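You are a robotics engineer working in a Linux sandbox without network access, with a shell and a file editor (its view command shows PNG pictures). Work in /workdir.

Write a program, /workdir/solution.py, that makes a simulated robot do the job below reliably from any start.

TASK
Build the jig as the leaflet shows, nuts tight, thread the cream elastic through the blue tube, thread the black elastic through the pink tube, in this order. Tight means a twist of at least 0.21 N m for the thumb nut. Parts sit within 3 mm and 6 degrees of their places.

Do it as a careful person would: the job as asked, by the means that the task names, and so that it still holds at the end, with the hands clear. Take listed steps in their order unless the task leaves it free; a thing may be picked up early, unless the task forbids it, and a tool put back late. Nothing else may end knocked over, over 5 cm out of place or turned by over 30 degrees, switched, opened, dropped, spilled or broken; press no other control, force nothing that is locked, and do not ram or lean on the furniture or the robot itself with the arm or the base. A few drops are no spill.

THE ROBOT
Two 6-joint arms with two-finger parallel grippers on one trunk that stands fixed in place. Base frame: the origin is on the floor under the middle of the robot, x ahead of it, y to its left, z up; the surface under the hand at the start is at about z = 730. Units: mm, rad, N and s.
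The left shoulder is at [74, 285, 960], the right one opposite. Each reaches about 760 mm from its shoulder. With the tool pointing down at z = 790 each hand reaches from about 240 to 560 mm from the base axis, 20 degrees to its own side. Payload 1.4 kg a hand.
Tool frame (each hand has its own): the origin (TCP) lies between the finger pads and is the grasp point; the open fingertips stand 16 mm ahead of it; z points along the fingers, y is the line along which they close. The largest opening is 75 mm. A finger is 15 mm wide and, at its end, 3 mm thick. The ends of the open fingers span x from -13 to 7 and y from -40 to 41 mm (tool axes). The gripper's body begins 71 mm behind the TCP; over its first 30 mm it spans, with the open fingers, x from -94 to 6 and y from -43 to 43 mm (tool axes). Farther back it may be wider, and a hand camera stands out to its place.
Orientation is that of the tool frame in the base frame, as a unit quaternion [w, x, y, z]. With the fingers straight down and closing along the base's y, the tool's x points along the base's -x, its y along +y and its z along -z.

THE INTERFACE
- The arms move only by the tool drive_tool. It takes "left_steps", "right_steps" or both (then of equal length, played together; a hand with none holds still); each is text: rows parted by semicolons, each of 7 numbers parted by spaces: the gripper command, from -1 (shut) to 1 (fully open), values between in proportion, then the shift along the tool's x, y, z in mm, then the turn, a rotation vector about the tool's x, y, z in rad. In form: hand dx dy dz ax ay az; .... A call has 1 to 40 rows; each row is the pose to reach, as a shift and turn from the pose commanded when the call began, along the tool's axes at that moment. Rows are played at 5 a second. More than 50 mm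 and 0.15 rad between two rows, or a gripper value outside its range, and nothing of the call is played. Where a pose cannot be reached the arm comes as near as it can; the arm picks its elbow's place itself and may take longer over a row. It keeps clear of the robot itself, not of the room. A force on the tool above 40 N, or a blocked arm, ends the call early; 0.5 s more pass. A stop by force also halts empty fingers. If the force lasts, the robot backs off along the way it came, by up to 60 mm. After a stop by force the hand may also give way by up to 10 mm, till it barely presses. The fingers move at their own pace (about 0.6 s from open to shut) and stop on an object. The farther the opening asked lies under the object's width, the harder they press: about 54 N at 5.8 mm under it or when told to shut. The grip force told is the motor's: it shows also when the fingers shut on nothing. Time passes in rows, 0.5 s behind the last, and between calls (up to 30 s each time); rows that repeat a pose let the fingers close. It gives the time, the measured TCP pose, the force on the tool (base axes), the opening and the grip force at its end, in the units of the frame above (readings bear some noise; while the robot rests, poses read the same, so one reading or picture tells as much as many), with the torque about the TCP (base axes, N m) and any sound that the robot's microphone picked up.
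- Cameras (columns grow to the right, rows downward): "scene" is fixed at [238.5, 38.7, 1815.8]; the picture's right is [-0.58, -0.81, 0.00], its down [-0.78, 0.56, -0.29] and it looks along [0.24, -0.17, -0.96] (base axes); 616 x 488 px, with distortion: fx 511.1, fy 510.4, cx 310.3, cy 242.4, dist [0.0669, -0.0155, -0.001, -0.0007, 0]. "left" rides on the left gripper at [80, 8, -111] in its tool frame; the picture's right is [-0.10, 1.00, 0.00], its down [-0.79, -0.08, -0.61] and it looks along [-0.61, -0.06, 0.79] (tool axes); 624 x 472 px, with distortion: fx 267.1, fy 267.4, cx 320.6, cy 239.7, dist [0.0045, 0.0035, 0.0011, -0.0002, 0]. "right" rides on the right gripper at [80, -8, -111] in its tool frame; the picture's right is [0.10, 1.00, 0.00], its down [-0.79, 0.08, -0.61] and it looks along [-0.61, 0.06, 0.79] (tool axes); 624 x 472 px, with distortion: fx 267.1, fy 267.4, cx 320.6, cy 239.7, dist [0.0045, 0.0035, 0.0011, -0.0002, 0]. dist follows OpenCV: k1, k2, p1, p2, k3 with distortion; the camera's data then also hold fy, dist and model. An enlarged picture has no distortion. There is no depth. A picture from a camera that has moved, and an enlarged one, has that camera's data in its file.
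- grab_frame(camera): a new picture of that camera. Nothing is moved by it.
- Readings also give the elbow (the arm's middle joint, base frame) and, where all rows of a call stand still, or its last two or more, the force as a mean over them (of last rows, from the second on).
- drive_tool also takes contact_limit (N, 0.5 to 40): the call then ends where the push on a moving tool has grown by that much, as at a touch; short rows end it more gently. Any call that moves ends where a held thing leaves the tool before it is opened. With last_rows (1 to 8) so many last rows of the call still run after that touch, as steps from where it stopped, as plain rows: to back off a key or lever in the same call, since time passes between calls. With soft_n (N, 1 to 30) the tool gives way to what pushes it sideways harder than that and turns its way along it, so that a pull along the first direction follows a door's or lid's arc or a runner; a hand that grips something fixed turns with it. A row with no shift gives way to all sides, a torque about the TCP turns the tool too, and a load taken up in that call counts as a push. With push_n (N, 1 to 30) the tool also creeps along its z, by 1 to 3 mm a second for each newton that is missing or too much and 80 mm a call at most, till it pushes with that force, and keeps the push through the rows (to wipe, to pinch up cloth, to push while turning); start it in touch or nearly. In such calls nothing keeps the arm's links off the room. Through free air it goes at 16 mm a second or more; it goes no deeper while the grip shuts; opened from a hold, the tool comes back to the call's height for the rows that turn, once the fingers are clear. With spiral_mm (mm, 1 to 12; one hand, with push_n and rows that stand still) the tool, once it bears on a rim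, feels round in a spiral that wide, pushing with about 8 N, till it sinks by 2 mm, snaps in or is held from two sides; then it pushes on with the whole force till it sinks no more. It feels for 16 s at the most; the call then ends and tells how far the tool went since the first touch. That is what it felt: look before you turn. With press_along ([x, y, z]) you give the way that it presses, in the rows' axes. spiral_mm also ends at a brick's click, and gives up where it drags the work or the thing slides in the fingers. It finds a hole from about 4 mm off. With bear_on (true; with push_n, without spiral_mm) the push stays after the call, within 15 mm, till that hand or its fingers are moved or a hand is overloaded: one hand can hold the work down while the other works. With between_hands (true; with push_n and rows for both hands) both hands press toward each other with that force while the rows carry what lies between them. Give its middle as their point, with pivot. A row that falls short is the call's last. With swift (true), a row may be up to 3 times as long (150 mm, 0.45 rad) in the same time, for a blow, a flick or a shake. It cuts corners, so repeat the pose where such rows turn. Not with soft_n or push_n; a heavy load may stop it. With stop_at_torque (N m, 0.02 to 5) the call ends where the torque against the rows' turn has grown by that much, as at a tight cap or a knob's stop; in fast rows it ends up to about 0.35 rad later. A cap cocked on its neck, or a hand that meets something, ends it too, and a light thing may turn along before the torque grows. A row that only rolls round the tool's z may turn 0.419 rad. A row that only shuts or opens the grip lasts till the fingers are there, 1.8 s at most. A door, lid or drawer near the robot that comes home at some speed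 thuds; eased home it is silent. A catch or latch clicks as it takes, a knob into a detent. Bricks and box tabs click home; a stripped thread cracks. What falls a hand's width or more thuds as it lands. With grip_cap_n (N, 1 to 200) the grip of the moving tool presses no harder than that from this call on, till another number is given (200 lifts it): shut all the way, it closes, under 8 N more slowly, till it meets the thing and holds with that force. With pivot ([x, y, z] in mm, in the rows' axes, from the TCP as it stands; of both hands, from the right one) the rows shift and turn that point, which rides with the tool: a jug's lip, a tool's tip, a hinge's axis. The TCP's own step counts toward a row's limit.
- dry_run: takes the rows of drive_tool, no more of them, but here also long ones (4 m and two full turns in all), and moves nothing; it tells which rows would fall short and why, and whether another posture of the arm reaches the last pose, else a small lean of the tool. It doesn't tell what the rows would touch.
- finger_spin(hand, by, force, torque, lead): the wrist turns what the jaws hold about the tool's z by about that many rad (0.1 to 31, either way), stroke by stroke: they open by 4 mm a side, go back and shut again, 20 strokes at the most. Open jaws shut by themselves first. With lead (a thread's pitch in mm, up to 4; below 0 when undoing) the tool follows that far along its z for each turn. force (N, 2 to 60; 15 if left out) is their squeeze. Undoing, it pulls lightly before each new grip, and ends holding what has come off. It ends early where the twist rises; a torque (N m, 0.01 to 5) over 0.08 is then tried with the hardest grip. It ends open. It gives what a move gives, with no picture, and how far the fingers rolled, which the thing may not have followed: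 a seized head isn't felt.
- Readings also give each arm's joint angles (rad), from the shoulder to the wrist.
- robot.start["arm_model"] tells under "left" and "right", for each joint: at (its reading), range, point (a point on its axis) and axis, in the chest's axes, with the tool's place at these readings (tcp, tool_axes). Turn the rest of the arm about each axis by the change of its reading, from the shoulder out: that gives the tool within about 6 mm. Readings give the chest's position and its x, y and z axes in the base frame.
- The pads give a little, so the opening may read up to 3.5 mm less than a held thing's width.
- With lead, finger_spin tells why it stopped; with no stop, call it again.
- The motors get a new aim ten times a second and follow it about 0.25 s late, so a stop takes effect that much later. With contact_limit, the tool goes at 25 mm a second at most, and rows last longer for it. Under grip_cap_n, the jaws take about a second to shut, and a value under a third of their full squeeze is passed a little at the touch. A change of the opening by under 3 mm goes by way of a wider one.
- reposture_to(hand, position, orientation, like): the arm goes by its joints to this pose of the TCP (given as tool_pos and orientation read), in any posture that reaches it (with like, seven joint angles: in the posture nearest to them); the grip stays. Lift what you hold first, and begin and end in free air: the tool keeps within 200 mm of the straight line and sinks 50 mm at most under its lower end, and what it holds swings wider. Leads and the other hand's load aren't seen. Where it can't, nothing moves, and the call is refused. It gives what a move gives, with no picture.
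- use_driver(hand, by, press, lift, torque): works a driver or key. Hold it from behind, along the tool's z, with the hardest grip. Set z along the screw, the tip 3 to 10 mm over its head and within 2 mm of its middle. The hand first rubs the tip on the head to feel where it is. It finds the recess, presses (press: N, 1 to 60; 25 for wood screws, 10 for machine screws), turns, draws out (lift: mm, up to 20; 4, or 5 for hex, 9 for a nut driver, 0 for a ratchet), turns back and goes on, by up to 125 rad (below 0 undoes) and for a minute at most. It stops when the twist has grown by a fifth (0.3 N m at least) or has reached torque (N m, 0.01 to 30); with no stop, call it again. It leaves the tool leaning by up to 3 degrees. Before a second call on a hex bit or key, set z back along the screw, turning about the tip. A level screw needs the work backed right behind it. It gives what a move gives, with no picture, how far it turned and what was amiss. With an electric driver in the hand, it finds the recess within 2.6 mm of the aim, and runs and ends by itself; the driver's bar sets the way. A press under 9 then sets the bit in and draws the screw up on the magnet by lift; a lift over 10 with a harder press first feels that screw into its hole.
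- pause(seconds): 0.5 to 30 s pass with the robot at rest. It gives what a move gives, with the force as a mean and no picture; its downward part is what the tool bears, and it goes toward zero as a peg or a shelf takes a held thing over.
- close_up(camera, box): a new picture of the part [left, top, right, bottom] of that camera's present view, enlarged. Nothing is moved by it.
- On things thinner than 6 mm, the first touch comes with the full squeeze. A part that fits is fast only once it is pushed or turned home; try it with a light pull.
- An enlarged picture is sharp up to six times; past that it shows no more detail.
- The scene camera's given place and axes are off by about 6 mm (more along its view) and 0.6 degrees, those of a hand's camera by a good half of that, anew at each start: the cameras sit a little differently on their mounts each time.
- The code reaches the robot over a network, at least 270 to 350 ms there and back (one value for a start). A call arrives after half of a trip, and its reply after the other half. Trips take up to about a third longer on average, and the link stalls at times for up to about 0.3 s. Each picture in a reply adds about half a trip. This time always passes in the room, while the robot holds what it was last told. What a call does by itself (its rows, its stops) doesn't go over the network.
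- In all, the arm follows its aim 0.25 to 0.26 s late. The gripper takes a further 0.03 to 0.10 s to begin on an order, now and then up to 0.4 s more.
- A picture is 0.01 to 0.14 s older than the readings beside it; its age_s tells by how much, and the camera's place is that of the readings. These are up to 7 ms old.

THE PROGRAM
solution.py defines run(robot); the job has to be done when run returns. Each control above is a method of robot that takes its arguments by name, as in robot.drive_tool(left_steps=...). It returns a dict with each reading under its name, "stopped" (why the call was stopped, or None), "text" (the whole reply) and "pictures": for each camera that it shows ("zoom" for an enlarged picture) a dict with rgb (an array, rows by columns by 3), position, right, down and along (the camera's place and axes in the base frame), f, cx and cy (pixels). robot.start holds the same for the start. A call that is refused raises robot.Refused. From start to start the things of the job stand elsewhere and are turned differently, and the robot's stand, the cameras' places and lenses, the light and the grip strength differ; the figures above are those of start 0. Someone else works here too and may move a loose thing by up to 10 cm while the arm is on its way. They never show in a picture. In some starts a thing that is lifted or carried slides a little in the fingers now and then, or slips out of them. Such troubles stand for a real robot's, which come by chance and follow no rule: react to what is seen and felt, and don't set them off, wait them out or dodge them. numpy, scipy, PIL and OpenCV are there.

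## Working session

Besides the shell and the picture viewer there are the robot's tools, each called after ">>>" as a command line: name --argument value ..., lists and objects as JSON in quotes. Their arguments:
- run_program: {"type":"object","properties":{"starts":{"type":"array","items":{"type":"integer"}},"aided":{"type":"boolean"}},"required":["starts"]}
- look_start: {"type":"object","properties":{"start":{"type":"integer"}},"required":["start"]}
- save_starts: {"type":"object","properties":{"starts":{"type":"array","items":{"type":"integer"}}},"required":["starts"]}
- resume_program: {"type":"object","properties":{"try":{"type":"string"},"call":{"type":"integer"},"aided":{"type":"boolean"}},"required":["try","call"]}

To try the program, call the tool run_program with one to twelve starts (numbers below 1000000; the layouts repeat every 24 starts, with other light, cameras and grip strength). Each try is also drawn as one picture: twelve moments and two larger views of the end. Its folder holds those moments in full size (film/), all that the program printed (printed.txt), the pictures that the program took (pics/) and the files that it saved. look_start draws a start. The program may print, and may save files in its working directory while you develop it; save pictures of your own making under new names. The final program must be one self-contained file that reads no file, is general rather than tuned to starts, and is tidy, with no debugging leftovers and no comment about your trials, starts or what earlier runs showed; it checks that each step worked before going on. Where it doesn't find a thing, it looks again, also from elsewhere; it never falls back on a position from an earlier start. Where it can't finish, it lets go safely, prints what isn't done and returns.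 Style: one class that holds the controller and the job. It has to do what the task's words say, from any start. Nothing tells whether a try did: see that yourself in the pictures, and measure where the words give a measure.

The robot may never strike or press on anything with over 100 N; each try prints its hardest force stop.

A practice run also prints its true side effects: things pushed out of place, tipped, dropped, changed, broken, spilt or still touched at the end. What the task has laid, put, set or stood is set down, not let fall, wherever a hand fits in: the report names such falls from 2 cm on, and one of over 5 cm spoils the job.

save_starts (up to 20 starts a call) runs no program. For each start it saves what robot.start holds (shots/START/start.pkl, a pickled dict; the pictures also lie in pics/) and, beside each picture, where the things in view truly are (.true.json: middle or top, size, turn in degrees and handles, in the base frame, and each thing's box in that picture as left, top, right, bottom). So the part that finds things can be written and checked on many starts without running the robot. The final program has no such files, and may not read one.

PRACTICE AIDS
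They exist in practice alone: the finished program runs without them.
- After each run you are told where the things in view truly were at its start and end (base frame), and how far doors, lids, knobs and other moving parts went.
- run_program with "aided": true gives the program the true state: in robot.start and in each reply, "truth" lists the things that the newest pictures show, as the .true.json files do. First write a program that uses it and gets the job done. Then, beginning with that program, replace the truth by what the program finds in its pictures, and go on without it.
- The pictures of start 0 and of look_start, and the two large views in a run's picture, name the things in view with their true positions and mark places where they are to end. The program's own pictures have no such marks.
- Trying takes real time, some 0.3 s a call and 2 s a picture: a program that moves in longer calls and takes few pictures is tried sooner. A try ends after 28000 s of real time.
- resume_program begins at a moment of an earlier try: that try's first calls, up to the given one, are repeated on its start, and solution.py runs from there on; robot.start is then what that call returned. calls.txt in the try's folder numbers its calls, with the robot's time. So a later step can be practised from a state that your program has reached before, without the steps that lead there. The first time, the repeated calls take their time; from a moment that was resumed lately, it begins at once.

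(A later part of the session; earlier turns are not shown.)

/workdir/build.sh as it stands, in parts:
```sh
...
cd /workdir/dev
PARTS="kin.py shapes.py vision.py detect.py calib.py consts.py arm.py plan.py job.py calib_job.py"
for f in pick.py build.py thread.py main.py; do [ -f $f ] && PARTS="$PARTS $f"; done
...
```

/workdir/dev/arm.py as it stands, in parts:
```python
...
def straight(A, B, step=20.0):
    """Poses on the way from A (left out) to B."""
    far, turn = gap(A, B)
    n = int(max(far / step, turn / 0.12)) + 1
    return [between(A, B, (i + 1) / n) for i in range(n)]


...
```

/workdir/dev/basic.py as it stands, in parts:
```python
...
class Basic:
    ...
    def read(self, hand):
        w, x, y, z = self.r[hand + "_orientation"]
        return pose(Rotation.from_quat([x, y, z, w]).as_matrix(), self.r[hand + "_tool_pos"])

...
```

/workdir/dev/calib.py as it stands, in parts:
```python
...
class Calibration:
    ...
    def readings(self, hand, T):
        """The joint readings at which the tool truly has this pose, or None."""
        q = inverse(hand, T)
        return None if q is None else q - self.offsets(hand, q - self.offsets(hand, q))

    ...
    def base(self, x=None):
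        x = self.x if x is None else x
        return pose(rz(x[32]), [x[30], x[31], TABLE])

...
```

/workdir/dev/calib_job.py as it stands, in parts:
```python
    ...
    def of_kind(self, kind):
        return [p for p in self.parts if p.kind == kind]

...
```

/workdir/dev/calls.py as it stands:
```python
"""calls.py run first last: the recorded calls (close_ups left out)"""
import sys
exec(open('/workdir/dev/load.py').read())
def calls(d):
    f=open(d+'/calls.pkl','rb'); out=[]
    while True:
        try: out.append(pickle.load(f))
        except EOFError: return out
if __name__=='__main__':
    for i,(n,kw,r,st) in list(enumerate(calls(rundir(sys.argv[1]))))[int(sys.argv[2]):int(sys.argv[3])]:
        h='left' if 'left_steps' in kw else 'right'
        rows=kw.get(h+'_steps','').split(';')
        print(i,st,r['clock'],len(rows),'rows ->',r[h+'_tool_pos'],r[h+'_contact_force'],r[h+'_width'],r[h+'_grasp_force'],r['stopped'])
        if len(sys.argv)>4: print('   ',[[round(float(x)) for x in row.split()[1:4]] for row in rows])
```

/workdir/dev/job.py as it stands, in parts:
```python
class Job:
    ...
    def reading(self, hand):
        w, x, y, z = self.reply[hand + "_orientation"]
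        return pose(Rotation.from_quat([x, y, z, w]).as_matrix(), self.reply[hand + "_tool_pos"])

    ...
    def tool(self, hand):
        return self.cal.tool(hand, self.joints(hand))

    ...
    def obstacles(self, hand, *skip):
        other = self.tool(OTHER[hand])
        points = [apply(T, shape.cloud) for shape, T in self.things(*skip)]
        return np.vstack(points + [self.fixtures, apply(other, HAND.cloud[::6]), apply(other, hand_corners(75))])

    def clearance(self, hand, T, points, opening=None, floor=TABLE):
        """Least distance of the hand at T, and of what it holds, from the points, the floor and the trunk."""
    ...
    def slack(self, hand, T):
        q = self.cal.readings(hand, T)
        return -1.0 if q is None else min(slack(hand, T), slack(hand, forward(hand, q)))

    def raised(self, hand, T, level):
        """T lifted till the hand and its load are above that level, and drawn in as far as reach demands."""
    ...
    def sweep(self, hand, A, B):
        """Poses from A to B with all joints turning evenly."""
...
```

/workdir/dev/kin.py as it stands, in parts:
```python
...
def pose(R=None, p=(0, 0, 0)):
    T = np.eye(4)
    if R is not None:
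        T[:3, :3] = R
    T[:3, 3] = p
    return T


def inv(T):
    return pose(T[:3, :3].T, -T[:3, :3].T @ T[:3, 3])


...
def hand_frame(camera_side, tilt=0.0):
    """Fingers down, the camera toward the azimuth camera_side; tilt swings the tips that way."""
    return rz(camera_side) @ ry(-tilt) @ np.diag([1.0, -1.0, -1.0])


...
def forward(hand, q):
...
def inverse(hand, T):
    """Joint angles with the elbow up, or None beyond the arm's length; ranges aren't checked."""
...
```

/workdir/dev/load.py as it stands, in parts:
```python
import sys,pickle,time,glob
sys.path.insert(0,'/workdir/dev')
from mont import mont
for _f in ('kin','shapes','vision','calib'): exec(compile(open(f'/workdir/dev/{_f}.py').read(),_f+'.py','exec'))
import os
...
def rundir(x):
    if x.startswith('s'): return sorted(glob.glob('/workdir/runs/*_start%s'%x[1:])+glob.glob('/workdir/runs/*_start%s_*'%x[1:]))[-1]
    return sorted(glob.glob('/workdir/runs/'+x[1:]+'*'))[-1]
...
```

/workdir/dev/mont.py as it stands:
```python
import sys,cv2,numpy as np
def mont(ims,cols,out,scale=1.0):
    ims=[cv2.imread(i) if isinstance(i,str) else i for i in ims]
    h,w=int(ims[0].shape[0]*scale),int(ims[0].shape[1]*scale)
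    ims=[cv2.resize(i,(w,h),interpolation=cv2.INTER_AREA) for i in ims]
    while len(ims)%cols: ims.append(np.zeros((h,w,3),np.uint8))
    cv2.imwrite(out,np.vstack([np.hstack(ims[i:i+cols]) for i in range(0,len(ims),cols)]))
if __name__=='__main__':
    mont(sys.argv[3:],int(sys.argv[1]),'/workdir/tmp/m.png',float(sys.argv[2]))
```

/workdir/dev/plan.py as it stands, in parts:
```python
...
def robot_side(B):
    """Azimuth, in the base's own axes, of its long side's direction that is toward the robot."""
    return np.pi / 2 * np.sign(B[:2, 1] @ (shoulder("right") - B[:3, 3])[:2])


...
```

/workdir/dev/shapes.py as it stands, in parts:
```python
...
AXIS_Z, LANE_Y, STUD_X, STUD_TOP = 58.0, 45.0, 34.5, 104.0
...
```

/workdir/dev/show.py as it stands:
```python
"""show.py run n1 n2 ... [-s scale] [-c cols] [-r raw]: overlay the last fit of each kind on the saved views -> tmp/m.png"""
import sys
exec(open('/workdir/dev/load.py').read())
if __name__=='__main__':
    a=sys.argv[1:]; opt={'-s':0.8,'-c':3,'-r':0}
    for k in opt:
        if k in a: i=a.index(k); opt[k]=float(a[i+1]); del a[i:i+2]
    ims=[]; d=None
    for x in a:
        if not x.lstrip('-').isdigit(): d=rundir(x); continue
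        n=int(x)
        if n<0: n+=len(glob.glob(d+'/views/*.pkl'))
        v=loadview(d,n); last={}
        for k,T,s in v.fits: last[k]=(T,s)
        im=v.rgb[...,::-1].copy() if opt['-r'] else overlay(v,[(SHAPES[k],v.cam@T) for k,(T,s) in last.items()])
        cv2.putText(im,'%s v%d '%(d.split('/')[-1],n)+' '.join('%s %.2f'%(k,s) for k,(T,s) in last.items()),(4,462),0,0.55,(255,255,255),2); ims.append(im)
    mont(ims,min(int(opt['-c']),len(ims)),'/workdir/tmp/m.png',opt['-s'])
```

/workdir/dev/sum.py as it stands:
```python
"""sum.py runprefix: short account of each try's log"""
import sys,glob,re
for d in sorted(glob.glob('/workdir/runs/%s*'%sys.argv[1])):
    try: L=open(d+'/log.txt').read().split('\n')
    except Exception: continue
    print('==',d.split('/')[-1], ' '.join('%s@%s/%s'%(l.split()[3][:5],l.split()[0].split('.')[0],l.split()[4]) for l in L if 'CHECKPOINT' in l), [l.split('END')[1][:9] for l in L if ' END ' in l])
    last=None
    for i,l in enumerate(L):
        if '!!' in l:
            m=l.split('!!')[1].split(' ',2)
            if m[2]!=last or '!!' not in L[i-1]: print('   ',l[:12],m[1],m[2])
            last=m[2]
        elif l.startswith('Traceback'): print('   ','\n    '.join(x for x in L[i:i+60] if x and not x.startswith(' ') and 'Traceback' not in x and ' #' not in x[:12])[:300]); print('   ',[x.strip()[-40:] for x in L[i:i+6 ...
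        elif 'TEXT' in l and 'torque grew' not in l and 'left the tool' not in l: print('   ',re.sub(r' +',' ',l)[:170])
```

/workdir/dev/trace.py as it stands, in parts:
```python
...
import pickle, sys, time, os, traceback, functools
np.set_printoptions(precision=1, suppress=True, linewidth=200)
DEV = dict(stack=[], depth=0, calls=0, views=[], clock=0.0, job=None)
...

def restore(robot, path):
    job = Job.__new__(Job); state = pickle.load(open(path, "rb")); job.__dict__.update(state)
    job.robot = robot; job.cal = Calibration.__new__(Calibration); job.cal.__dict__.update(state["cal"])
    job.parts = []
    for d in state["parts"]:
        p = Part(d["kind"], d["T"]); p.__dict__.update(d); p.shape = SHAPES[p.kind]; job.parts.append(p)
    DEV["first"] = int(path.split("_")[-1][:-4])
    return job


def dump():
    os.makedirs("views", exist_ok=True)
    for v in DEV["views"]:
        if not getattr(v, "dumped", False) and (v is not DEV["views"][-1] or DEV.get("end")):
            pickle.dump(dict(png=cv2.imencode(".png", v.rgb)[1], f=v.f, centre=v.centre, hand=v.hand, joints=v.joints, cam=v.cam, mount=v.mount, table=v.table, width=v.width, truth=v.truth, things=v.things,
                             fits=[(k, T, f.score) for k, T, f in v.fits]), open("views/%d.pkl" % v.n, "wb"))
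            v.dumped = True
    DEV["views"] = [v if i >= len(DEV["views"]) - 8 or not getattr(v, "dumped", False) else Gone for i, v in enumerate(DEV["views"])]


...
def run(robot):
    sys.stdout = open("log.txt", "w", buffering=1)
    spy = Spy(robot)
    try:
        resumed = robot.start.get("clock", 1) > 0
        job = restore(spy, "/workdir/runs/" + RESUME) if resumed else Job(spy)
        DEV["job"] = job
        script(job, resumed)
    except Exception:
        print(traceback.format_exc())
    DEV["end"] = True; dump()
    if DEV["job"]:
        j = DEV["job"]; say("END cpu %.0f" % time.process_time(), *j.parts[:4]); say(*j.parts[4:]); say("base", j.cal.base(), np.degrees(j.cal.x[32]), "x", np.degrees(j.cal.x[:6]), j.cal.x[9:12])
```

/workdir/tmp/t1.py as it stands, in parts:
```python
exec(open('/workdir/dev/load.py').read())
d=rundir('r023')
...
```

```bash
cd /workdir
for d in runs/026_*; do echo $d $(stat -c '%w' $d/log.txt | cut -c12-19) $(stat -c '%y' $d/log.txt | cut -c12-19) $(ls $d/views | wc -l) views; ls -l --time-style=+%T $d/state_* | awk '{print $6}' | sort | tr '\n' ' '; echo; done; for d in runs/02[1-5]_*; do echo $d $(stat -c '%w' $d/log.txt | cut -c12-19) $(stat -c '%y' $d/log.txt | cut -c12-19) $(ls $d/views | wc -l) views $(head -1 $d/log.txt | cut -c1-12) $(tail -1 $d/log.txt | cut -c1-12); done; nproc; uptime; du -sh runs; df -h /workdir | tail -1
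```

```text
runs/026_start0 02:41:17 02:57:30 57 views
02:42:59 02:43:40 02:44:47 02:45:39 02:48:20 02:51:39 02:53:50 
runs/026_start1 02:41:40 03:45:29 325 views
02:43:17 02:43:54 02:44:44 02:45:36 02:47:05 02:49:27 02:51:34 02:53:35 03:05:49 
runs/026_start2 02:41:17 03:31:31 162 views
02:43:09 02:44:51 02:45:51 02:47:15 02:50:29 02:52:39 02:55:14 03:07:08 03:17:50 03:31:30 
runs/026_start3 02:41:43 03:31:22 160 views
02:43:17 02:45:11 02:46:05 02:47:21 02:49:55 02:52:14 02:56:56 03:09:39 03:19:19 03:31:21 
runs/026_start4 02:41:17 03:10:46 120 views
02:43:03 02:46:01 02:47:25 02:48:47 02:51:51 02:53:55 02:56:58 02:59:46 
runs/026_start5 02:41:17 02:57:58 66 views
02:43:07 02:44:03 02:45:03 02:46:28 02:48:57 
runs/021_start9 01:40:48 01:47:21 26 views 0.0 #0 t 725.5 #81
runs/022_start9 01:51:16 01:56:18 40 views 0.0 #0 t 662.5 #101
runs/023_start9 01:58:01 02:10:35 69 views 0.0 #0 s 970.1 #214
runs/024_start9 02:19:15 02:23:12 34 views 795.4 #2 l 886.3 #74
runs/025_start9 02:25:25 02:36:40 32 views 554.1 #2 l 898.9 #154
2
 03:48:17 up  5:03,  0 users,  load average: 0.20, 0.11, 0.10
1.2G	runs
/dev/vda        252G  2.6G   79G   4% /
```

```bash
cd /workdir; sed -n '/CHECKPOINT fit_bar/,/426.2 #203/p' runs/026_start0/log.txt | cut -c1-210 | head -40; echo; grep -n "landed" runs/026_start1/log.txt | sed -n '1,200p' | awk '{printf "%s(%s %s %s) ", $2,$5,$6,$7} END{print ""}' | cut -c1-1500
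```

```text
 413.8 #198  CHECKPOINT fit_bar 198
 413.8 #198  fit_bar -34.50
 413.8 #198   take bar
 413.8 #198    pick right bar@299,-489 True
 419.8 #199     travel right [298.9 -488.8 803.5|z 0.00 0.00 -1.00] off [-0.1 -2.6  1.5] 0.5deg F [ 1.2 -0.8 -0.3] w 42.20 -> None cpu 0.2
 419.8 #199     sight right bar@299,-489 False
 419.8 #200      look right v51 zoom 1.8 cpu 0.0
 419.8 #200     sight -> True
 419.8 #200     close_on right bar@298,-495 [297.8 -494.6 748.9|z 0.00 -0.00 -1.00]
 423.0 #201      settle right [297.8 -494.6 748.9|z 0.00 -0.00 -1.00] off [ 0.1  1.1 -0.6] 0.3deg F [0.3 0.4 0.8] w 42.20 -> 1.30
 424.4 #202      fingers right 0 -> 15.00
 426.2 #203      line right [297.8 -494.6 778.9|z 0.00 -0.00 -1.00] off [ 3.8 -0.8  3.3] 0.5deg F [ 0.2  0.7 -1.7] w 15.00 -> True

333.7(-1.52 -1.99 6.28) 336.2(1.26 0.83 4.29) 338.8(-0.50 -0.36 5.08) 397.4(-0.87 0.91 6.00) 400.0(-0.87 0.49 4.38) 402.6(-0.86 -0.76 4.31) 405.2(0.37 -1.50 8.33) 462.9(-2.11 -0.71 7.11) 465.5(1.32 0.26 6.68) 468.1(0.84 1.59 4.68) 470.8(1.13 -1.54 5.55) 473.3(0.60 -2.42 4.49) 
```

```bash
cd /workdir && for s in 2 3 4 5; do echo == $s; grep -E "fit_bar|landed|swept|result|lowered|seen_at|!!" runs/026_start$s/log.txt | awk '/fit_bar/{f=1} f' | grep -v CHECKP | cut -c1-100 | sed 's/  */ /g' | awk '/landed/{n++; last=$0; next} {if(n) print n" landings, last"last; n=0; print}' | head -42; done
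```

```text
== 2
 382.7 #166 fit_bar 34.50
2 landings, last 407.6 #179 landed 0.48 -1.59 2.90
 416.3 #183 swept 0.02 [-2.6 -0.8 0.8]
 418.8 #184 swept 0.05 [-3.8 -0.9 0.6]
 421.2 #185 swept 0.03 [-1.1 -0.2 2.1]
 421.2 #186 result [ 2.6 -0.2 -0.1] [ 2.6 -0.2 -0.1]
3 landings, last 434.9 #196 landed 0.24 1.27 2.03
 443.7 #200 swept 0.26 [-0.5 -0.6 3.2]
 446.1 #201 swept -2.38 [-1.2 0.1 0.9]
 448.6 #202 swept -3.59 [-0.4 0.7 0. ]
 448.6 #203 result [ 0.1 -0.3 -4.3] [ 2.9 -0.7 -4.3]
 453.5 #205 lowered [ 0.9 0.9 -0.7] [-1.8 -1.4 1.8]
 458.6 #209 seen_at v50 [451.9 -155.8 729.8|z 0.00 -0.00 1.00] bar@449,-123 [34.5 0.0 76.5|z 0.0
 458.6 #209 seen_at 0.96 134 [ 0.1 -0.3 -0.5 -1.1 -0.3 -0.2]
 458.6 #209 seen_at -> [34.2 0.1 77.0|z 0.02 -0.01 -1.00]
 458.6 #209 fit_bar -34.50
1 landings, last 483.9 #221 landed 0.11 -1.53 7.46
 488.3 #224 result [ 1.2 -0.5 -7.2] [ 5.7 -1.1 -7.2]
 491.3 #225 lowered [ 1. -1.5 0.5] [-1.1 -0.7 2.6]
 496.1 #229 seen_at v55 [452.3 -156.4 730.4|z 0.00 0.00 1.00] bar@455,-192 [-34.5 0.0 76.5|z 0.0
 496.1 #229 seen_at 0.87 112 [ 0. -0.3 -6.9 -0.1 -0.1 0. ]
 496.1 #229 seen_at -> [-34.8 0.0 83.4|z 0.00 -0.00 -1.00]
 496.1 #229 !! confirm the clamp bar doesn't sit right
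 496.1 #229 !! fit_bar the clamp bar doesn't sit right
 496.1 #229 fit_bar -34.50
2 landings, last 514.2 #241 landed 0.30 0.39 9.17
 523.0 #245 swept 3.10 [-0.6 -1.1 5.7]
 525.4 #246 swept 3.00 [-1.8 0.5 4.3]
 527.9 #247 swept 2.99 [ 0.2 -0.5 5.8]
 527.9 #248 result [-1.5 0.9 2.8] [-3.4 1.2 2.8]
2 landings, last 539.3 #256 landed 0.61 0.37 4.02
 543.8 #259 result [ 4.4 -0.8 -7.7] [ 9.4 -1.4 -7.7]
5 landings, last 563.7 #273 landed -0.02 -0.86 6.68
 572.4 #277 swept 5.49 [-1.6 -0.7 6.8]
 574.9 #278 swept 5.58 [-1.3 -0.1 5.2]
 577.4 #279 swept 5.58 [-1.1 -0.4 6.3]
 577.4 #280 result [-3.1 -0.1 5.9] [-7.2 0.5 5.9]
8 landings, last 604.1 #300 landed -0.01 -0.29 5.59
 611.0 #303 swept 4.99 [-0.9 -0.8 6.8]
 613.5 #304 swept 4.99 [-2.6 -0.7 5. ]
 616.0 #305 swept 4.99 [1.3 0.1 7.7]
 616.0 #306 result [0.5 1.6 5. ] [-3. 2. 5.]
== 3
 370.5 #158 fit_bar 34.50
 387.1 #165 !! travel no clear way for the right arm
 387.1 #165 !! hover no clear way for the right arm
 387.1 #165 !! set_on_stud no clear way for the right arm
 387.1 #165 !! fit_bar no clear way for the right arm
 401.4 #170 fit_bar 34.50
 411.1 #176 !! travel no clear way for the right arm
 411.1 #176 !! hover no clear way for the right arm
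 411.1 #176 !! set_on_stud no clear way for the right arm
 411.1 #176 !! fit_bar no clear way for the right arm
 422.0 #181 fit_bar 34.50
 431.6 #187 !! travel no clear way for the right arm
 431.6 #187 !! hover no clear way for the right arm
 431.6 #187 !! set_on_stud no clear way for the right arm
 431.6 #187 !! fit_bar no clear way for the right arm
 443.7 #192 fit_bar 34.50
 453.4 #198 !! travel no clear way for the right arm
 453.4 #198 !! hover no clear way for the right arm
 453.4 #198 !! set_on_stud no clear way for the right arm
 453.4 #198 !! fit_bar no clear way for the right arm
 464.5 #203 fit_bar 34.50
 475.6 #210 !! travel no clear way for the right arm
 475.6 #210 !! hover no clear way for the right arm
 475.6 #210 !! set_on_stud no clear way for the right arm
 475.6 #210 !! fit_bar no clear way for the right arm
 486.4 #215 fit_bar 34.50
5 landings, last 521.0 #237 landed -0.36 -0.52 7.65
 525.8 #240 result [-0.2 -0.2 -7.5] [ 4.5 -0.6 -7.5]
 529.2 #241 lowered [ 0.2 1.3 -0.3] [ 0.1 -0.6 1. ]
 533.8 #245 seen_at v54 [359.1 -210.4 729.5|z 0.00 -0.00 1.00] bar@363,-246 [34.5 0.0 76.5|z 0.0
 533.8 #245 seen_at 0.94 110 [ 0.5 -0.9 0.7 -0.1 -0.2 -0.4]
 533.8 #245 seen_at -> [35.4 -0.5 75.8|z -0.00 0.00 -1.00]
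 533.8 #245 fit_bar -34.50
2 landings, last 561.7 #261 landed 0.66 -0.81 5.44
 570.7 #265 swept 2.99 [-1.2 -1.6 8.8]
 573.2 #266 swept 3.22 [0.1 0.6 8.7]
 575.7 #267 swept 3.12 [-1.3 -1.3 7.2]
 575.7 #268 result [-1.3 0.3 1.6] [-2.3 0.4 1.6]
3 landings, last 589.9 #278 landed 0.15 -0.09 8.67
 597.0 #281 swept -7.70 [ 0.9 -0.6 0.6]
 597.0 #282 result [ 3.2 0.9 -7.3] [ 7.4 0.7 -7.3]
4 landings, last 614.0 #294 landed -0.76 0.63 5.76
== 4
 410.0 #176 fit_bar 34.50
 438.2 #188 !! travel the right arm was stopped on its way
 438.2 #188 !! put_down the right arm was stopped on its way
 438.2 #188 !! shift the right arm was stopped on its way
 438.2 #188 !! take the right arm was stopped on its way
 438.2 #188 !! fit_bar the right arm was stopped on its way
 446.2 #193 !! travel the right arm was stopped on its way
 446.2 #193 !! put_down the right arm was stopped on its way
 446.2 #193 fit_bar 34.50
 471.3 #207 !! search the clamp bar wasn't where it had been
 471.3 #207 !! pick the clamp bar wasn't where it had been
 471.3 #207 !! shift the clamp bar wasn't where it had been
 471.3 #207 !! take the clamp bar wasn't where it had been
 471.3 #207 !! fit_bar the clamp bar wasn't where it had been
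 471.3 #207 fit_bar 34.50
1 landings, last 499.6 #217 landed -0.11 -2.29 5.32
 503.9 #220 result [ 1.8 0.2 -6.5] [ 5.6 -0.2 -6.5]
 506.9 #221 lowered [-0.2 -0.4 0.9] [-0.3 0.8 3.9]
 511.7 #225 seen_at v54 [401.0 -144.4 729.4|z 0.00 -0.01 1.00] bar@396,-112 [34.5 0.0 76.5|z 0.0
 511.7 #225 seen_at 0.96 136 [ 0.4 -0.5 -0.7 -1. -0.6 -0.3]
 511.7 #225 seen_at -> [34.0 0.4 77.2|z 0.02 -0.01 -1.00]
 511.7 #225 fit_bar -34.50
 536.1 #239 !! search the clamp bar wasn't where it had been
 536.1 #239 !! pick the clamp bar wasn't where it had been
 536.1 #239 !! shift the clamp bar wasn't where it had been
 536.1 #239 !! take the clamp bar wasn't where it had been
 536.1 #239 !! fit_bar the clamp bar wasn't where it had been
 536.1 #239 fit_bar -34.50
3 landings, last 585.4 #263 landed 0.18 -1.23 5.02
 589.8 #266 result [ 1. 0.1 -8. ] [ 5.7 -0.4 -8. ]
 592.6 #267 lowered [-0.3 -1.3 -0.6] [0.5 0.8 0.2]
 597.0 #271 seen_at v69 [401.8 -144.6 730.4|z -0.00 -0.00 1.00] bar@407,-180 [-34.5 0.0 76.5|z 0
 597.0 #271 seen_at 0.93 106 [-0.4 -0.6 -1.6 -0.1 0.9 -0.3]
 597.0 #271 seen_at -> [-35.1 -0.4 78.1|z 0.00 0.02 -1.00]
2 landings, last 619.2 #284 landed -0.42 -0.07 6.32
 626.0 #287 swept -2.59 [-1.4 -1.2 3.6]
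 628.4 #288 swept -2.51 [-1. -0.4 3.4]
 630.8 #289 swept -2.36 [-0.9 -0.6 2.5]
 630.8 #290 result [ 1.5 -0. -2.2] [ 2.8 -0.2 -2.2]
3 landings, last 644.2 #300 landed -0.67 0.36 2.12
 648.5 #303 result [-0.9 0.3 -4.9] [ 2.1 -0. -4.9]
 651.2 #304 lowered [ 0.2 -2.3 -0.8] [3.2 1.9 4.7]
== 5
 271.8 #123 fit_bar 34.50
2 landings, last 298.1 #137 landed 0.44 0.32 4.75
 302.4 #140 result [ 0.5 0.3 -5.4] [ 3.8 -0.1 -5.4]
 305.4 #141 lowered [ 0.4 0.2 -0.2] [0.4 0.3 2.3]
 310.0 #145 seen_at v40 [423.4 -221.4 729.1|z 0.00 -0.00 1.00] bar@433,-257 [34.5 0.0 76.5|z 0.0
 310.0 #145 seen_at 0.83 101 [ 0.8 0.3 -10.8 0.6 -0.5 -0.1]
 310.0 #145 seen_at -> [34.2 -0.8 87.3|z 0.01 0.01 -1.00]
 310.0 #145 !! confirm the clamp bar doesn't sit right
 310.0 #145 !! fit_bar the clamp bar doesn't sit right
 310.0 #145 fit_bar 34.50
 372.6 #183 !! pick the clamp bar couldn't be taken up
 372.6 #183 !! take the clamp bar couldn't be taken up
 372.6 #183 !! fit_bar the clamp bar couldn't be taken up
 372.6 #183 fit_bar 34.50
 426.0 #216 !! pick the clamp bar couldn't be taken up
 426.0 #216 !! take the clamp bar couldn't be taken up
 426.0 #216 !! fit_bar the clamp bar couldn't be taken up
 426.0 #216 fit_bar 34.50
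 484.6 #253 !! pick the clamp bar couldn't be taken up
 484.6 #253 !! take the clamp bar couldn't be taken up
 484.6 #253 !! fit_bar the clamp bar couldn't be taken up
 484.6 #253 fit_bar 34.50
 542.0 #289 !! pick the clamp bar couldn't be taken up
 542.0 #289 !! take the clamp bar couldn't be taken up
 542.0 #289 !! fit_bar the clamp bar couldn't be taken up
 542.0 #289 fit_bar 34.50
 595.3 #322 !! pick the clamp bar couldn't be taken up
 595.3 #322 !! take the clamp bar couldn't be taken up
 595.3 #322 !! fit_bar the clamp bar couldn't be taken up
 File "solution.py", line 1951, in fit_bar
```

```bash
cd /workdir && python3 dev/show.py r026_start5 40 r026_start2 55 r026_start3 58 r026_start1 130 131 r026_start4 84 -s 0.85 -c 3; grep -a -A14 "CHECKPOINT screw_nut" runs/026_start1/log.txt | cut -c1-170 | tail -12;  grep -a -E "landed" runs/026_start1/log.txt | sed -n '13,60p' | awk '{printf "%s(%s %s %s) ", $1,$4,$5,$6} END{print ""}'; grep -a -n "look right" runs/026_start1/log.txt | sed -n '125,133p'
```

```text
 725.5 #317    pick right nut@677,-133 True
 725.5 #317    pick -> False
 725.5 #317    shift nut@677,-133
 725.5 #317     pick right nut@677,-133 False
 725.5 #317      viewpoint right [ 677.1 -132.8  738. ] 210 -2.88 0.85
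 730.2 #318       travel right [644.7 -108.1 831.3|z 0.55 0.04 -0.83] off [-2.5  5.  -0.5] 1.2deg F [-3.7 -1.4  0.4] w 53.70 -> None cpu 0.1
 730.2 #318      sight right nut@677,-133
 730.2 #319       look right v79 zoom 3.8 cpu 0.0
 730.2 #319      sight -> True
 734.0 #320      travel right [678.5 -138.1 788.1|z 0.54 0.54 -0.64] off [ -1.6  -3.9 -11. ] 1.0deg F [ 5.6  0.6 -1.1] w 53.70 -> None cpu 0.1
 734.0 #320      sight right nut@684,-133 True
 734.0 #321       look right v80 zoom 3.5 cpu 0.0

1048: 966.9 #453       look right v124 zoom 2.2 cpu 0.0
1056: 971.1 #456      look right v125 zoom 2.1 cpu 0.0
1062: 974.4 #458       look right v126 zoom 2.3 cpu 0.0
1068: 978.5 #460       look right v127 zoom 2.2 cpu 0.0
1076: 982.7 #463      look right v128 zoom 2.1 cpu 0.0
1082: 986.1 #465       look right v129 zoom 2.3 cpu 0.0
1088: 990.3 #467       look right v130 zoom 2.2 cpu 0.0
1094: 993.5 #469        look right v131 zoom 2.3 cpu 0.0
1099: 997.6 #471       look right v132 zoom 2.2 cpu 0.0
```

View /workdir/tmp/m.png

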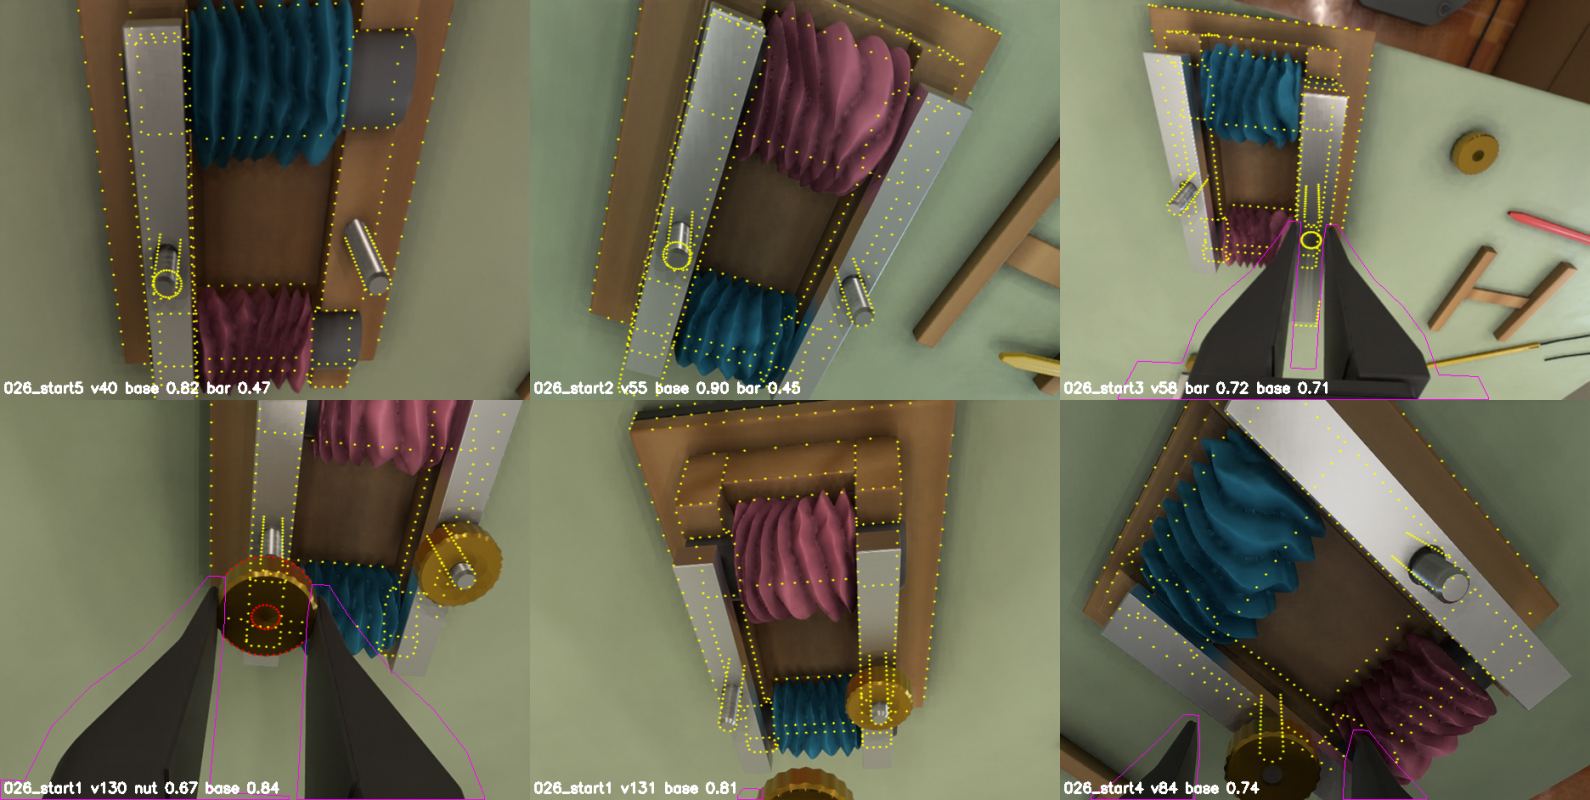

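```bash
cd /workdir && sed -n '/651.2 #304/,/ 720/p' runs/026_start4/log.txt | grep -v "look right\|gauge" | cut -c1-200 | head -48; python3 dev/calls.py r026_start4 0 1000 | awk '$3>651 && $3<680' | cut -c1-150
```

```text
 651.2 #304    lowered [ 0.2 -2.3 -0.8] [3.2 1.9 4.7]
 651.2 #304   lower -> -0.76
 652.7 #305   fingers right 54 -> 54.50
 652.7 #305   run_down right nut@396,-112
 657.7 #307    base_in v80 0.05 -> [-0.  -0.  -8.7 -0.9 -0.2 -0. ] fit(0.81 n86 c0.23 [403.1 -143.1 721.3|z -0.02 -0.01 1.00]) cpu 0.6
 661.7 #309    settle right [395.7 -109.8 825.9|z 0.00 0.00 -1.00] off [0.9 0.6 2.6] 0.5deg F [-0.2 -0.5  4.1] w 54.50 -> 2.82
 663.6 #310    fingers right 0 -> 28.40
 663.6 #310    stroke right [396.2 -110.1 828.3|z -0.00 -0.00 -1.00] 3.52
 671.4 #311       TEXT drive_tool stopped in row 27 (right hand): the torque grew by the amount asked; the commanded pose is now the measured one
 673.0 #312     felt 2.91 2.85 0.09
 674.6 #313     felt 2.97 2.89 0.28
 676.2 #314     felt 3.03 2.93 0.55
 677.9 #315     felt 3.09 2.98 0.60
 679.5 #316     felt 3.15 3.03 0.68
 679.5 #316    stroke -> True
 680.9 #317    fingers right 54 -> 54.20
 682.4 #318    line right [399.6 -109.6 873.6|z 0.00 0.00 -1.00] off [ 3.7 -0.2  3.2] 1.4deg F [ 0.   0.1 -0.3] w 54.20 -> True
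 682.4 #318   run_down -> True
 682.4 #318   inspect nut@397,-109 [34.5 0.0 89.7|z 0.00 0.00 1.00]
 682.4 #318    viewpoint right [ 399.6 -122.7  819.7] 220 3.62 1.20
 684.5 #319     travel right [408.2 -179.3 914.0|z 0.20 0.35 -0.92] off [ 2.8 -3.7 -0.9] 1.7deg F [1.8 0.1 0.2] w 54.20 -> None cpu 0.1
 684.5 #320    base_in v81 0.05 -> [-0.4  0.4 -0.4  0.1  0.1 -0. ] fit(0.79 n150 c0.36 [399.7 -145.4 729.6|z 0.00 0.00 1.00]) cpu 1.2
 684.5 #320    seen_at v81 [399.6 -145.0 729.6|z 0.00 0.00 1.00] nut@395,-110 [34.5 0.0 89.7|z 0.00 0.00 1.00]
 684.5 #320     seen_at 0.81 79 [-0.  -0.1  7.3  0.  -0.  -0. ]
 684.5 #320    seen_at -> [34.4 0.0 97.0|z -0.00 0.00 1.00]
 684.5 #320   inspect -> [34.4 0.0 97.0|z -0.00 0.00 1.00]
 684.5 #320  !! screw_nut the thumb nut isn't down on its bar
the thumb nut isn't down on its bar
 684.5 #320  free_hands
 684.5 #320  screw_nut 34.50
 684.5 #320   inspect nut@395,-110 [34.5 0.0 89.7|z 0.00 0.00 1.00]
 684.5 #320    viewpoint right [ 397.1 -124.1  819.7] 220 3.62 1.20
 688.0 #321     travel right [405.8 -180.7 914.0|z 0.20 0.35 -0.92] off [ 1.9  0.3 -0.1] 1.9deg F [2.6 0.4 0. ] w 54.20 -> None cpu 0.1
 688.0 #322    base_in v82 0.05 -> [ 0.7  0.6 -1.5  0.1 -0.3  0.1] fit(0.70 n152 c0.37 [399.2 -143.8 728.4|z 0.00 -0.01 1.00]) cpu 0.2
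 688.0 #322    seen_at v82 [399.3 -143.8 728.5|z 0.00 -0.00 1.00] nut@395,-110 [34.5 0.0 89.7|z 0.00 0.00 1.00]
 688.0 #322     seen_at 0.65 79 [-0.3  0.6  8.5 -0.1 -0.  -0. ]
 688.0 #322    seen_at -> [35.1 0.3 98.2|z 0.00 0.00 1.00]
 688.0 #322   inspect -> [35.1 0.3 98.2|z 0.00 0.00 1.00]
 688.0 #322   run_down right nut@395,-110
 692.8 #323    travel right [395.4 -110.2 869.5|z 0.00 0.00 -1.00] off [-1.4  2.6  2.7] 1.5deg F [-2.7 -1.6 -0.5] w 54.20 -> None cpu 0.2
 694.5 #324    line right [395.4 -110.2 834.5|z 0.00 0.00 -1.00] off [-0.3 -1.3  0.3] 0.5deg F [-1.6 -0.2  0.4] w 54.20 -> True
 698.9 #326    base_in v83 0.05 -> [ 3.6 -0.7  1.7  0.  -0.8  0.1] fit(0.91 n81 c0.22 [399.4 -139.9 731.6|z 0.00 -0.02 1.00]) cpu 0.6
 701.6 #327    settle right [395.1 -107.9 836.7|z 0.00 0.00 -1.00] off [-1.1 -1.1 -1. ] 0.1deg F [ 1.5  0.1 -1.1] w 54.20 -> 1.84
 703.2 #328    fingers right 0 -> 28.50
 703.2 #328    stroke right [394.9 -107.8 835.8|z 0.01 0.00 -1.00] 3.52
 710.3 #329    stroke -> False
 711.7 #330    fingers right 54 -> 54.30
 719.0 #332    base_in v84 0.05 -> [-0.  -0.  -8.9 -0.5 -0.  -0. ] fit(0.74 n88 c0.24 [401.2 -142.4 721.1|z -0.01 -0.00 1.00]) cpu 0.6
223 ['lower'] 651.2 6 rows -> [384.0, -113.1, 837.6] [3.2, 1.9, 4.7] 28.6 55.7 None
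224 ['fingers'] 652.7 2 rows -> [382.2, -113.4, 836.2] [0.9, 0.8, 0.1] 54.5 0.1 None
225 ['run_down'] 657.7 21 rows -> [378.3, -121.2, 832.7] [1.5, 1.8, 0.5] 54.5 0.1 None
226 ['settle'] 660.2 3 rows -> [380.7, -119.5, 828.1] [0.1, 0.0, 1.6] 54.5 0.0 None
227 ['settle'] 661.7 3 rows -> [379.9, -119.4, 825.9] [-0.2, -0.5, 4.1] 54.5 0.0 None
228 ['fingers'] 663.6 2 rows -> [379.6, -120.3, 825.8] [-2.0, -1.9, 5.1] 28.4 55.8 None
229 ['stroke'] 671.4 32 rows -> [383.9, -112.2, 827.9] [-0.8, 1.5, -1.4] 28.5 55.1 stopped in row 27 (right hand): the torque grew by the amount asked
230 ['stroke'] 673.0 4 rows -> [384.7, -113.4, 827.9] [-3.0, -2.2, -2.0] 28.5 54.8 None
231 ['stroke'] 674.6 4 rows -> [385.6, -113.3, 828.0] [0.0, -0.5, 0.9] 28.5 54.6 None
232 ['stroke'] 676.2 4 rows -> [385.6, -113.2, 827.9] [2.9, -0.6, -0.5] 28.5 54.9 None
233 ['stroke'] 677.9 4 rows -> [385.4, -112.8, 827.8] [1.7, -0.2, -0.4] 28.5 54.6 None
234 ['stroke'] 679.5 4 rows -> [385.1, -111.7, 827.7] [2.7, 0.0, -0.8] 28.6 55.4 None
```

```bash
cd /workdir && sed -n '/410.0 #176  fit_bar/,/ 471.3 #207  fit_bar/p' runs/026_start4/log.txt | grep -v "look right\|gauge\|!!" | cut -c1-190 | sed 's/  */ /g' | head -50; echo; sed -n '/511.7 #225  fit_bar/,/ 536.1 #239  fit_bar/p' runs/026_start4/log.txt | grep -v "gauge\|!!" | cut -c1-150 | sed 's/  */ /g' | head -24
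```

```text
 410.0 #176 fit_bar 34.50
 410.0 #176 take bar
 410.0 #176 pick right bar@290,-175 True
 410.0 #176 pick -> False
 410.0 #176 pick right bar@577,-417 True
 410.0 #176 pick -> False
 410.0 #176 shift bar@290,-175
 410.0 #176 pick right bar@290,-175 False
 410.0 #176 viewpoint right [ 290.2 -174.9 736.1] 210 -1.75 0.85
 416.9 #177 travel right [311.3 -200.5 832.3|z -0.01 0.55 -0.83] off [-3.5 0. -1.5] 1.0deg F [-2.1 0.3 -0.8] w 42.20 -> None cpu 0.2
 416.9 #177 sight right bar@290,-175
 416.9 #178 sight -> True
 420.9 #179 travel right [284.2 -208.2 789.3|z 0.10 0.63 -0.77] off [-6.4 0.4 -2.6] 1.0deg F [-0.3 0.4 0.3] w 42.20 -> None cpu 0.3
 420.9 #179 sight right bar@290,-172 True
 420.9 #180 sight -> True
 420.9 #180 close_on right bar@291,-175 [285.0 -211.0 749.7|z 0.11 0.63 -0.77]
 425.4 #182 settle right [285.0 -211.0 749.7|z 0.11 0.63 -0.77] off [-0. 0.4 -0.1] 0.4deg F [0.1 0.4 1.7] w 42.20 -> 0.41
 427.3 #183 fingers right 0 -> 14.60
 428.9 #184 line right [285.0 -211.0 779.7|z 0.11 0.63 -0.77] off [5.4 1. 3.6] 1.1deg F [ 0. -0.1 -1.6] w 14.60 -> True
 428.9 #184 close_on -> True
 428.9 #184 pick -> True
 428.9 #184 put_down right
 428.9 #184 free_spot right bar@291,-175 [291.0 -175.1 737.5|z 0.00 0.00 -1.00]
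 428.9 #184 free_spot -> [330.0 -335.0 737.5|z 0.00 -0.00 -1.00]
 433.6 #185 TEXT drive_tool right hand out of reach, approached as far as the arm can: row 15 (row 15: the arm would meet the robot's body; short by 31.0 mm and 0.0 rad)
 435.2 #186 line right [287.3 -343.4 881.1|z 0.57 0.25 -0.78] off [ 5.2 -3.1 3.9] 2.1deg F [ 0.7 -0.1 -0.8] w 14.60 -> True
 436.5 #187 TEXT drive_tool right hand out of reach, approached as far as the arm can: row 2 (row 2: the arm would meet the robot's body; short by 13.0 mm and 0.0 rad)
 438.2 #188 line right [292.8 -348.4 881.8|z 0.57 0.24 -0.79] off [ 5.6 -3.3 4.3] 3.1deg F [ 0.6 0. -2.1] w 14.60 -> True
the right arm was stopped on its way
 438.2 #188 free_hands
 439.9 #189 line right [298.4 -351.7 926.1|z 0.61 0.22 -0.76] off [ 2.5 -0.9 3. ] 1.9deg F [ 0.1 1.1 -1.4] w 14.60 -> True
 439.9 #189 put_down right
 439.9 #189 free_spot right bar@291,-175 [291.0 -175.1 737.5|z 0.00 0.00 -1.00]
 439.9 #189 free_spot -> [330.0 -335.0 737.5|z 0.00 -0.00 -1.00]
 441.6 #190 TEXT drive_tool right hand out of reach, approached as far as the arm can: row 4 (row 4: the arm would meet the robot's body; short by 8.0 mm and 0.0 rad)
 443.2 #191 line right [307.1 -354.4 880.4|z 0.58 0.24 -0.78] off [ 5.7 -2.4 5.1] 3.2deg F [ 1.3 -0.1 -0.9] w 14.60 -> True
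 444.6 #192 TEXT drive_tool right hand out of reach, approached as far as the arm can: row 2 (row 2: the arm would meet the robot's body; short by 14.0 mm and 0.0 rad)
 446.2 #193 line right [313.4 -355.4 878.5|z 0.61 0.23 -0.76] off [ 3.6 -0.6 3.9] 1.8deg F [ 0.8 -1. -1.9] w 14.60 -> True
the right arm was stopped on its way
 446.2 #193 fit_bar 34.50
 446.2 #193 take bar
 446.2 #193 pick right bar@291,-175 True
 446.2 #193 pick -> False
 446.2 #193 pick right bar@577,-417 True
 446.2 #193 pick -> False
 446.2 #193 shift bar@291,-175
 446.2 #193 pick right bar@291,-175 False
 446.2 #193 viewpoint right [ 291. -175.1 737.5] 210 -1.74 0.85
 451.4 #194 TEXT drive_tool heard: thud
 451.4 #194 travel right [285.8 -180.3 839.1|z 0.07 0.42 -0.91] off [-1.7 1.8 -0.3] 1.1deg F [ 0.6 -0.1 -0.6] w 41.60 -> None cpu 0.6

 511.7 #225 fit_bar -34.50
 511.7 #225 take bar
 511.7 #225 pick right bar@310,-136 True
 511.7 #225 pick -> False
 511.7 #225 shift bar@310,-136
 511.7 #225 pick right bar@310,-136 False
 511.7 #225 viewpoint right [ 310.4 -135.5 750. ] 210 -2.57 0.85
 516.1 #226 travel right [303.0 -135.3 851.6|z 0.35 0.23 -0.91] off [-1.3 -1.5 0.3] 0.5deg F [ 2.2 -0.6 -0.6] w 42.20 -> None cpu 0.1
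 516.1 #226 sight right bar@310,-136
 516.1 #227 look right v55 zoom 3.1 cpu 0.0
 516.1 #227 sight -> False
 516.1 #227 search right bar@310,-136
 516.1 #227 viewpoint right [ 310.4 -135.5 740. ] 300
 518.9 #228 travel right [298.3 -140.4 923.3|z 0.15 0.10 -0.98] off [ 1.2 -2.9 -1.5] 0.8deg F [-2.3 -1.3 -1.2] w 42.20 -> None cpu 0.1
 518.9 #229 look right v56 zoom 1.0 cpu 0.0
 518.9 #229 viewpoint right [ 310.4 -135.5 740. ] 380
 522.7 #230 travel right [206.7 -164.3 977.9|z 0.41 0.12 -0.91] off [-1.6 2.4 4. ] 1.5deg F [ 1.3 -0.1 0.9] w 42.20 -> None cpu 0.1
 522.7 #231 look right v57 zoom 1.0 cpu 0.0
 522.7 #231 recount
 522.7 #231 scan right 0.13 25.00
 527.3 #232 travel right [306.8 -461.7 990.0|z -0.03 0.02 -1.00] off [-2.4 -1.4 0.9] 0.9deg F [-1.6 0.9 -2.2] w 0.10 -> None cpu 0.1
 527.3 #233 look right v58 zoom 1.0 cpu 0.0
 529.9 #234 travel right [415.5 -532.9 1000.0|z 0.25 -0.16 -0.96] off [-0.2 1.8 1.9] 0.7deg F [-3.1 2. -1.5] w 0.10 -> None cpu 0.1
 529.9 #235 look right v59 zoom 1.0 cpu 0.0
```

```bash
cd /workdir && cat > dev/off.py <<'EOF'
"""exec this: offline Job from a state file: job=offline('026_start0/state_198.pkl')"""
import sys,os,pickle,glob,time
sys.path.insert(0,'/workdir/dev')
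from mont import mont
for _f in ('kin','shapes','vision','detect','calib','consts','arm','plan'): exec(compile(open(f'/workdir/dev/{_f}.py').read(),_f+'.py','exec'))
exec(compile(''.join(open(f'/workdir/dev/{_f}.py').read() for _f in ('job','calib_job','pick','build','thread','main') if os.path.exists(f'/workdir/dev/{_f}.py')),'job.py','exec'))
_s=open('/workdir/dev/load.py').read(); exec(_s[_s.index('np.set_printoptions'):])
def say(*a): pass
DEV={}
_s=open('/workdir/dev/trace.py').read(); exec(_s[_s.index('def restore'):_s.index('def dump')])
def offline(p): return restore(None,'/workdir/runs/'+p)
def put(job,hand,T,width=None):
    R=forward(hand,job.cal.readings(hand,T)); x,y,z,w=Rotation.from_matrix(R[:3,:3]).as_quat()
    job.reply[hand+'_orientation']=[w,x,y,z]; job.reply[hand+'_tool_pos']=R[:3,3]
    if width is not None: job.reply[hand+'_width']=width
def calls(d):
    f=open(d+'/calls.pkl','rb'); out=[]
    while True:
        try: out.append(pickle.load(f))
        except EOFError: return out
EOF
cat > tmp/t2.py <<'EOF'
exec(open('/workdir/dev/off.py').read())
job=offline('026_start0/state_198.pkl'); hand='right'
c=[x for x in calls(rundir('r026_start0')) if abs(x[2]['clock']-426.2)<0.06][0]; job.reply=c[2]
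part=[p for p in job.of_kind('bar') if p.seat is None][0]
job.held[hand]=part; job.in_hand[hand]=pose(None,[0,0,12])
seat=pose(hand_frame(robot_side(job.cal.base())), [-STUD_X, 0, 130])
goal=job.cal.base()@seat@inv(job.in_hand[hand]); start=job.tool(hand); pts=job.obstacles(hand)
print(start,goal,inverse(hand,start),inverse(hand,goal),job.clearance(hand,start,pts),job.clearance(hand,goal,pts))
for level in (800,850,885,920):
    stops=[job.raised(hand,T,level) for T in (start,goal)]
    path=straight(start,stops[0],30)+job.sweep(hand,*stops)+straight(stops[-1],goal,30)
    print(level,[(round(job.clearance(hand,T,pts)),round(job.slack(hand,T),2)) for T in path])
EOF
python3 tmp/t2.py 2>&1 | sed 's/np.float64//g'
```

```text
[[  -0.85   -0.53    0.01  301.53]
 [  -0.53    0.85   -0.   -495.43]
 [  -0.     -0.01   -1.    782.13]
 [   0.      0.      0.      1.  ]] [[  -1.     -0.08    0.    455.94]
 [  -0.08    1.      0.   -157.61]
 [   0.      0.     -1.    872.  ]
 [   0.      0.      0.      1.  ]] [-0.55  0.48  2.08  0.57  1.57 -1.11] [0.32 0.82 1.1  1.22 1.57 0.24] 33.79090549843113 20.0
800 [(40, (0.9)), (40, (0.83)), (40, (0.79)), (40, (0.74)), (40, (0.7)), (40, (0.66)), (40, (0.61)), (40, (0.57)), (40, (0.53)), (40, (0.49)), (40, (0.44)), (40, (0.4)), (27, (0.36)), (20, (0.32)), (20, (0.32))]
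850 [(40, (0.86)), (40, (0.75)), (40, (0.64)), (40, (0.61)), (40, (0.58)), (40, (0.56)), (40, (0.53)), (40, (0.5)), (40, (0.48)), (40, (0.45)), (40, (0.42)), (40, (0.4)), (40, (0.37)), (31, (0.34)), (20, (0.32)), (20, (0.32))]
885 [(40, (0.87)), (40, (0.78)), (40, (0.69)), (40, (0.6)), (40, (0.5)), (40, (0.48)), (40, (0.45)), (40, (0.43)), (40, (0.4)), (40, (0.38)), (40, (0.35)), (40, (0.33)), (40, (0.3)), (40, (0.28)), (40, (0.25)), (40, (0.23)), (40, (0.2)), (36, (0.26)), (20, (0.32))]
920 [(40, (0.87)), (40, (0.77)), (40, (0.67)), (40, (0.57)), (40, (0.47)), (40, (0.37)), (40, (0.34)), (40, (0.31)), (40, (0.29)), (40, (0.26)), (40, (0.23)), (40, (0.21)), (40, (0.18)), (40, (0.15)), (40, (0.13)), (40, (0.1)), (40, (0.07)), (40, (0.05)), (40, (0.15)), (40, (0.23)), (20, (0.32))]
```

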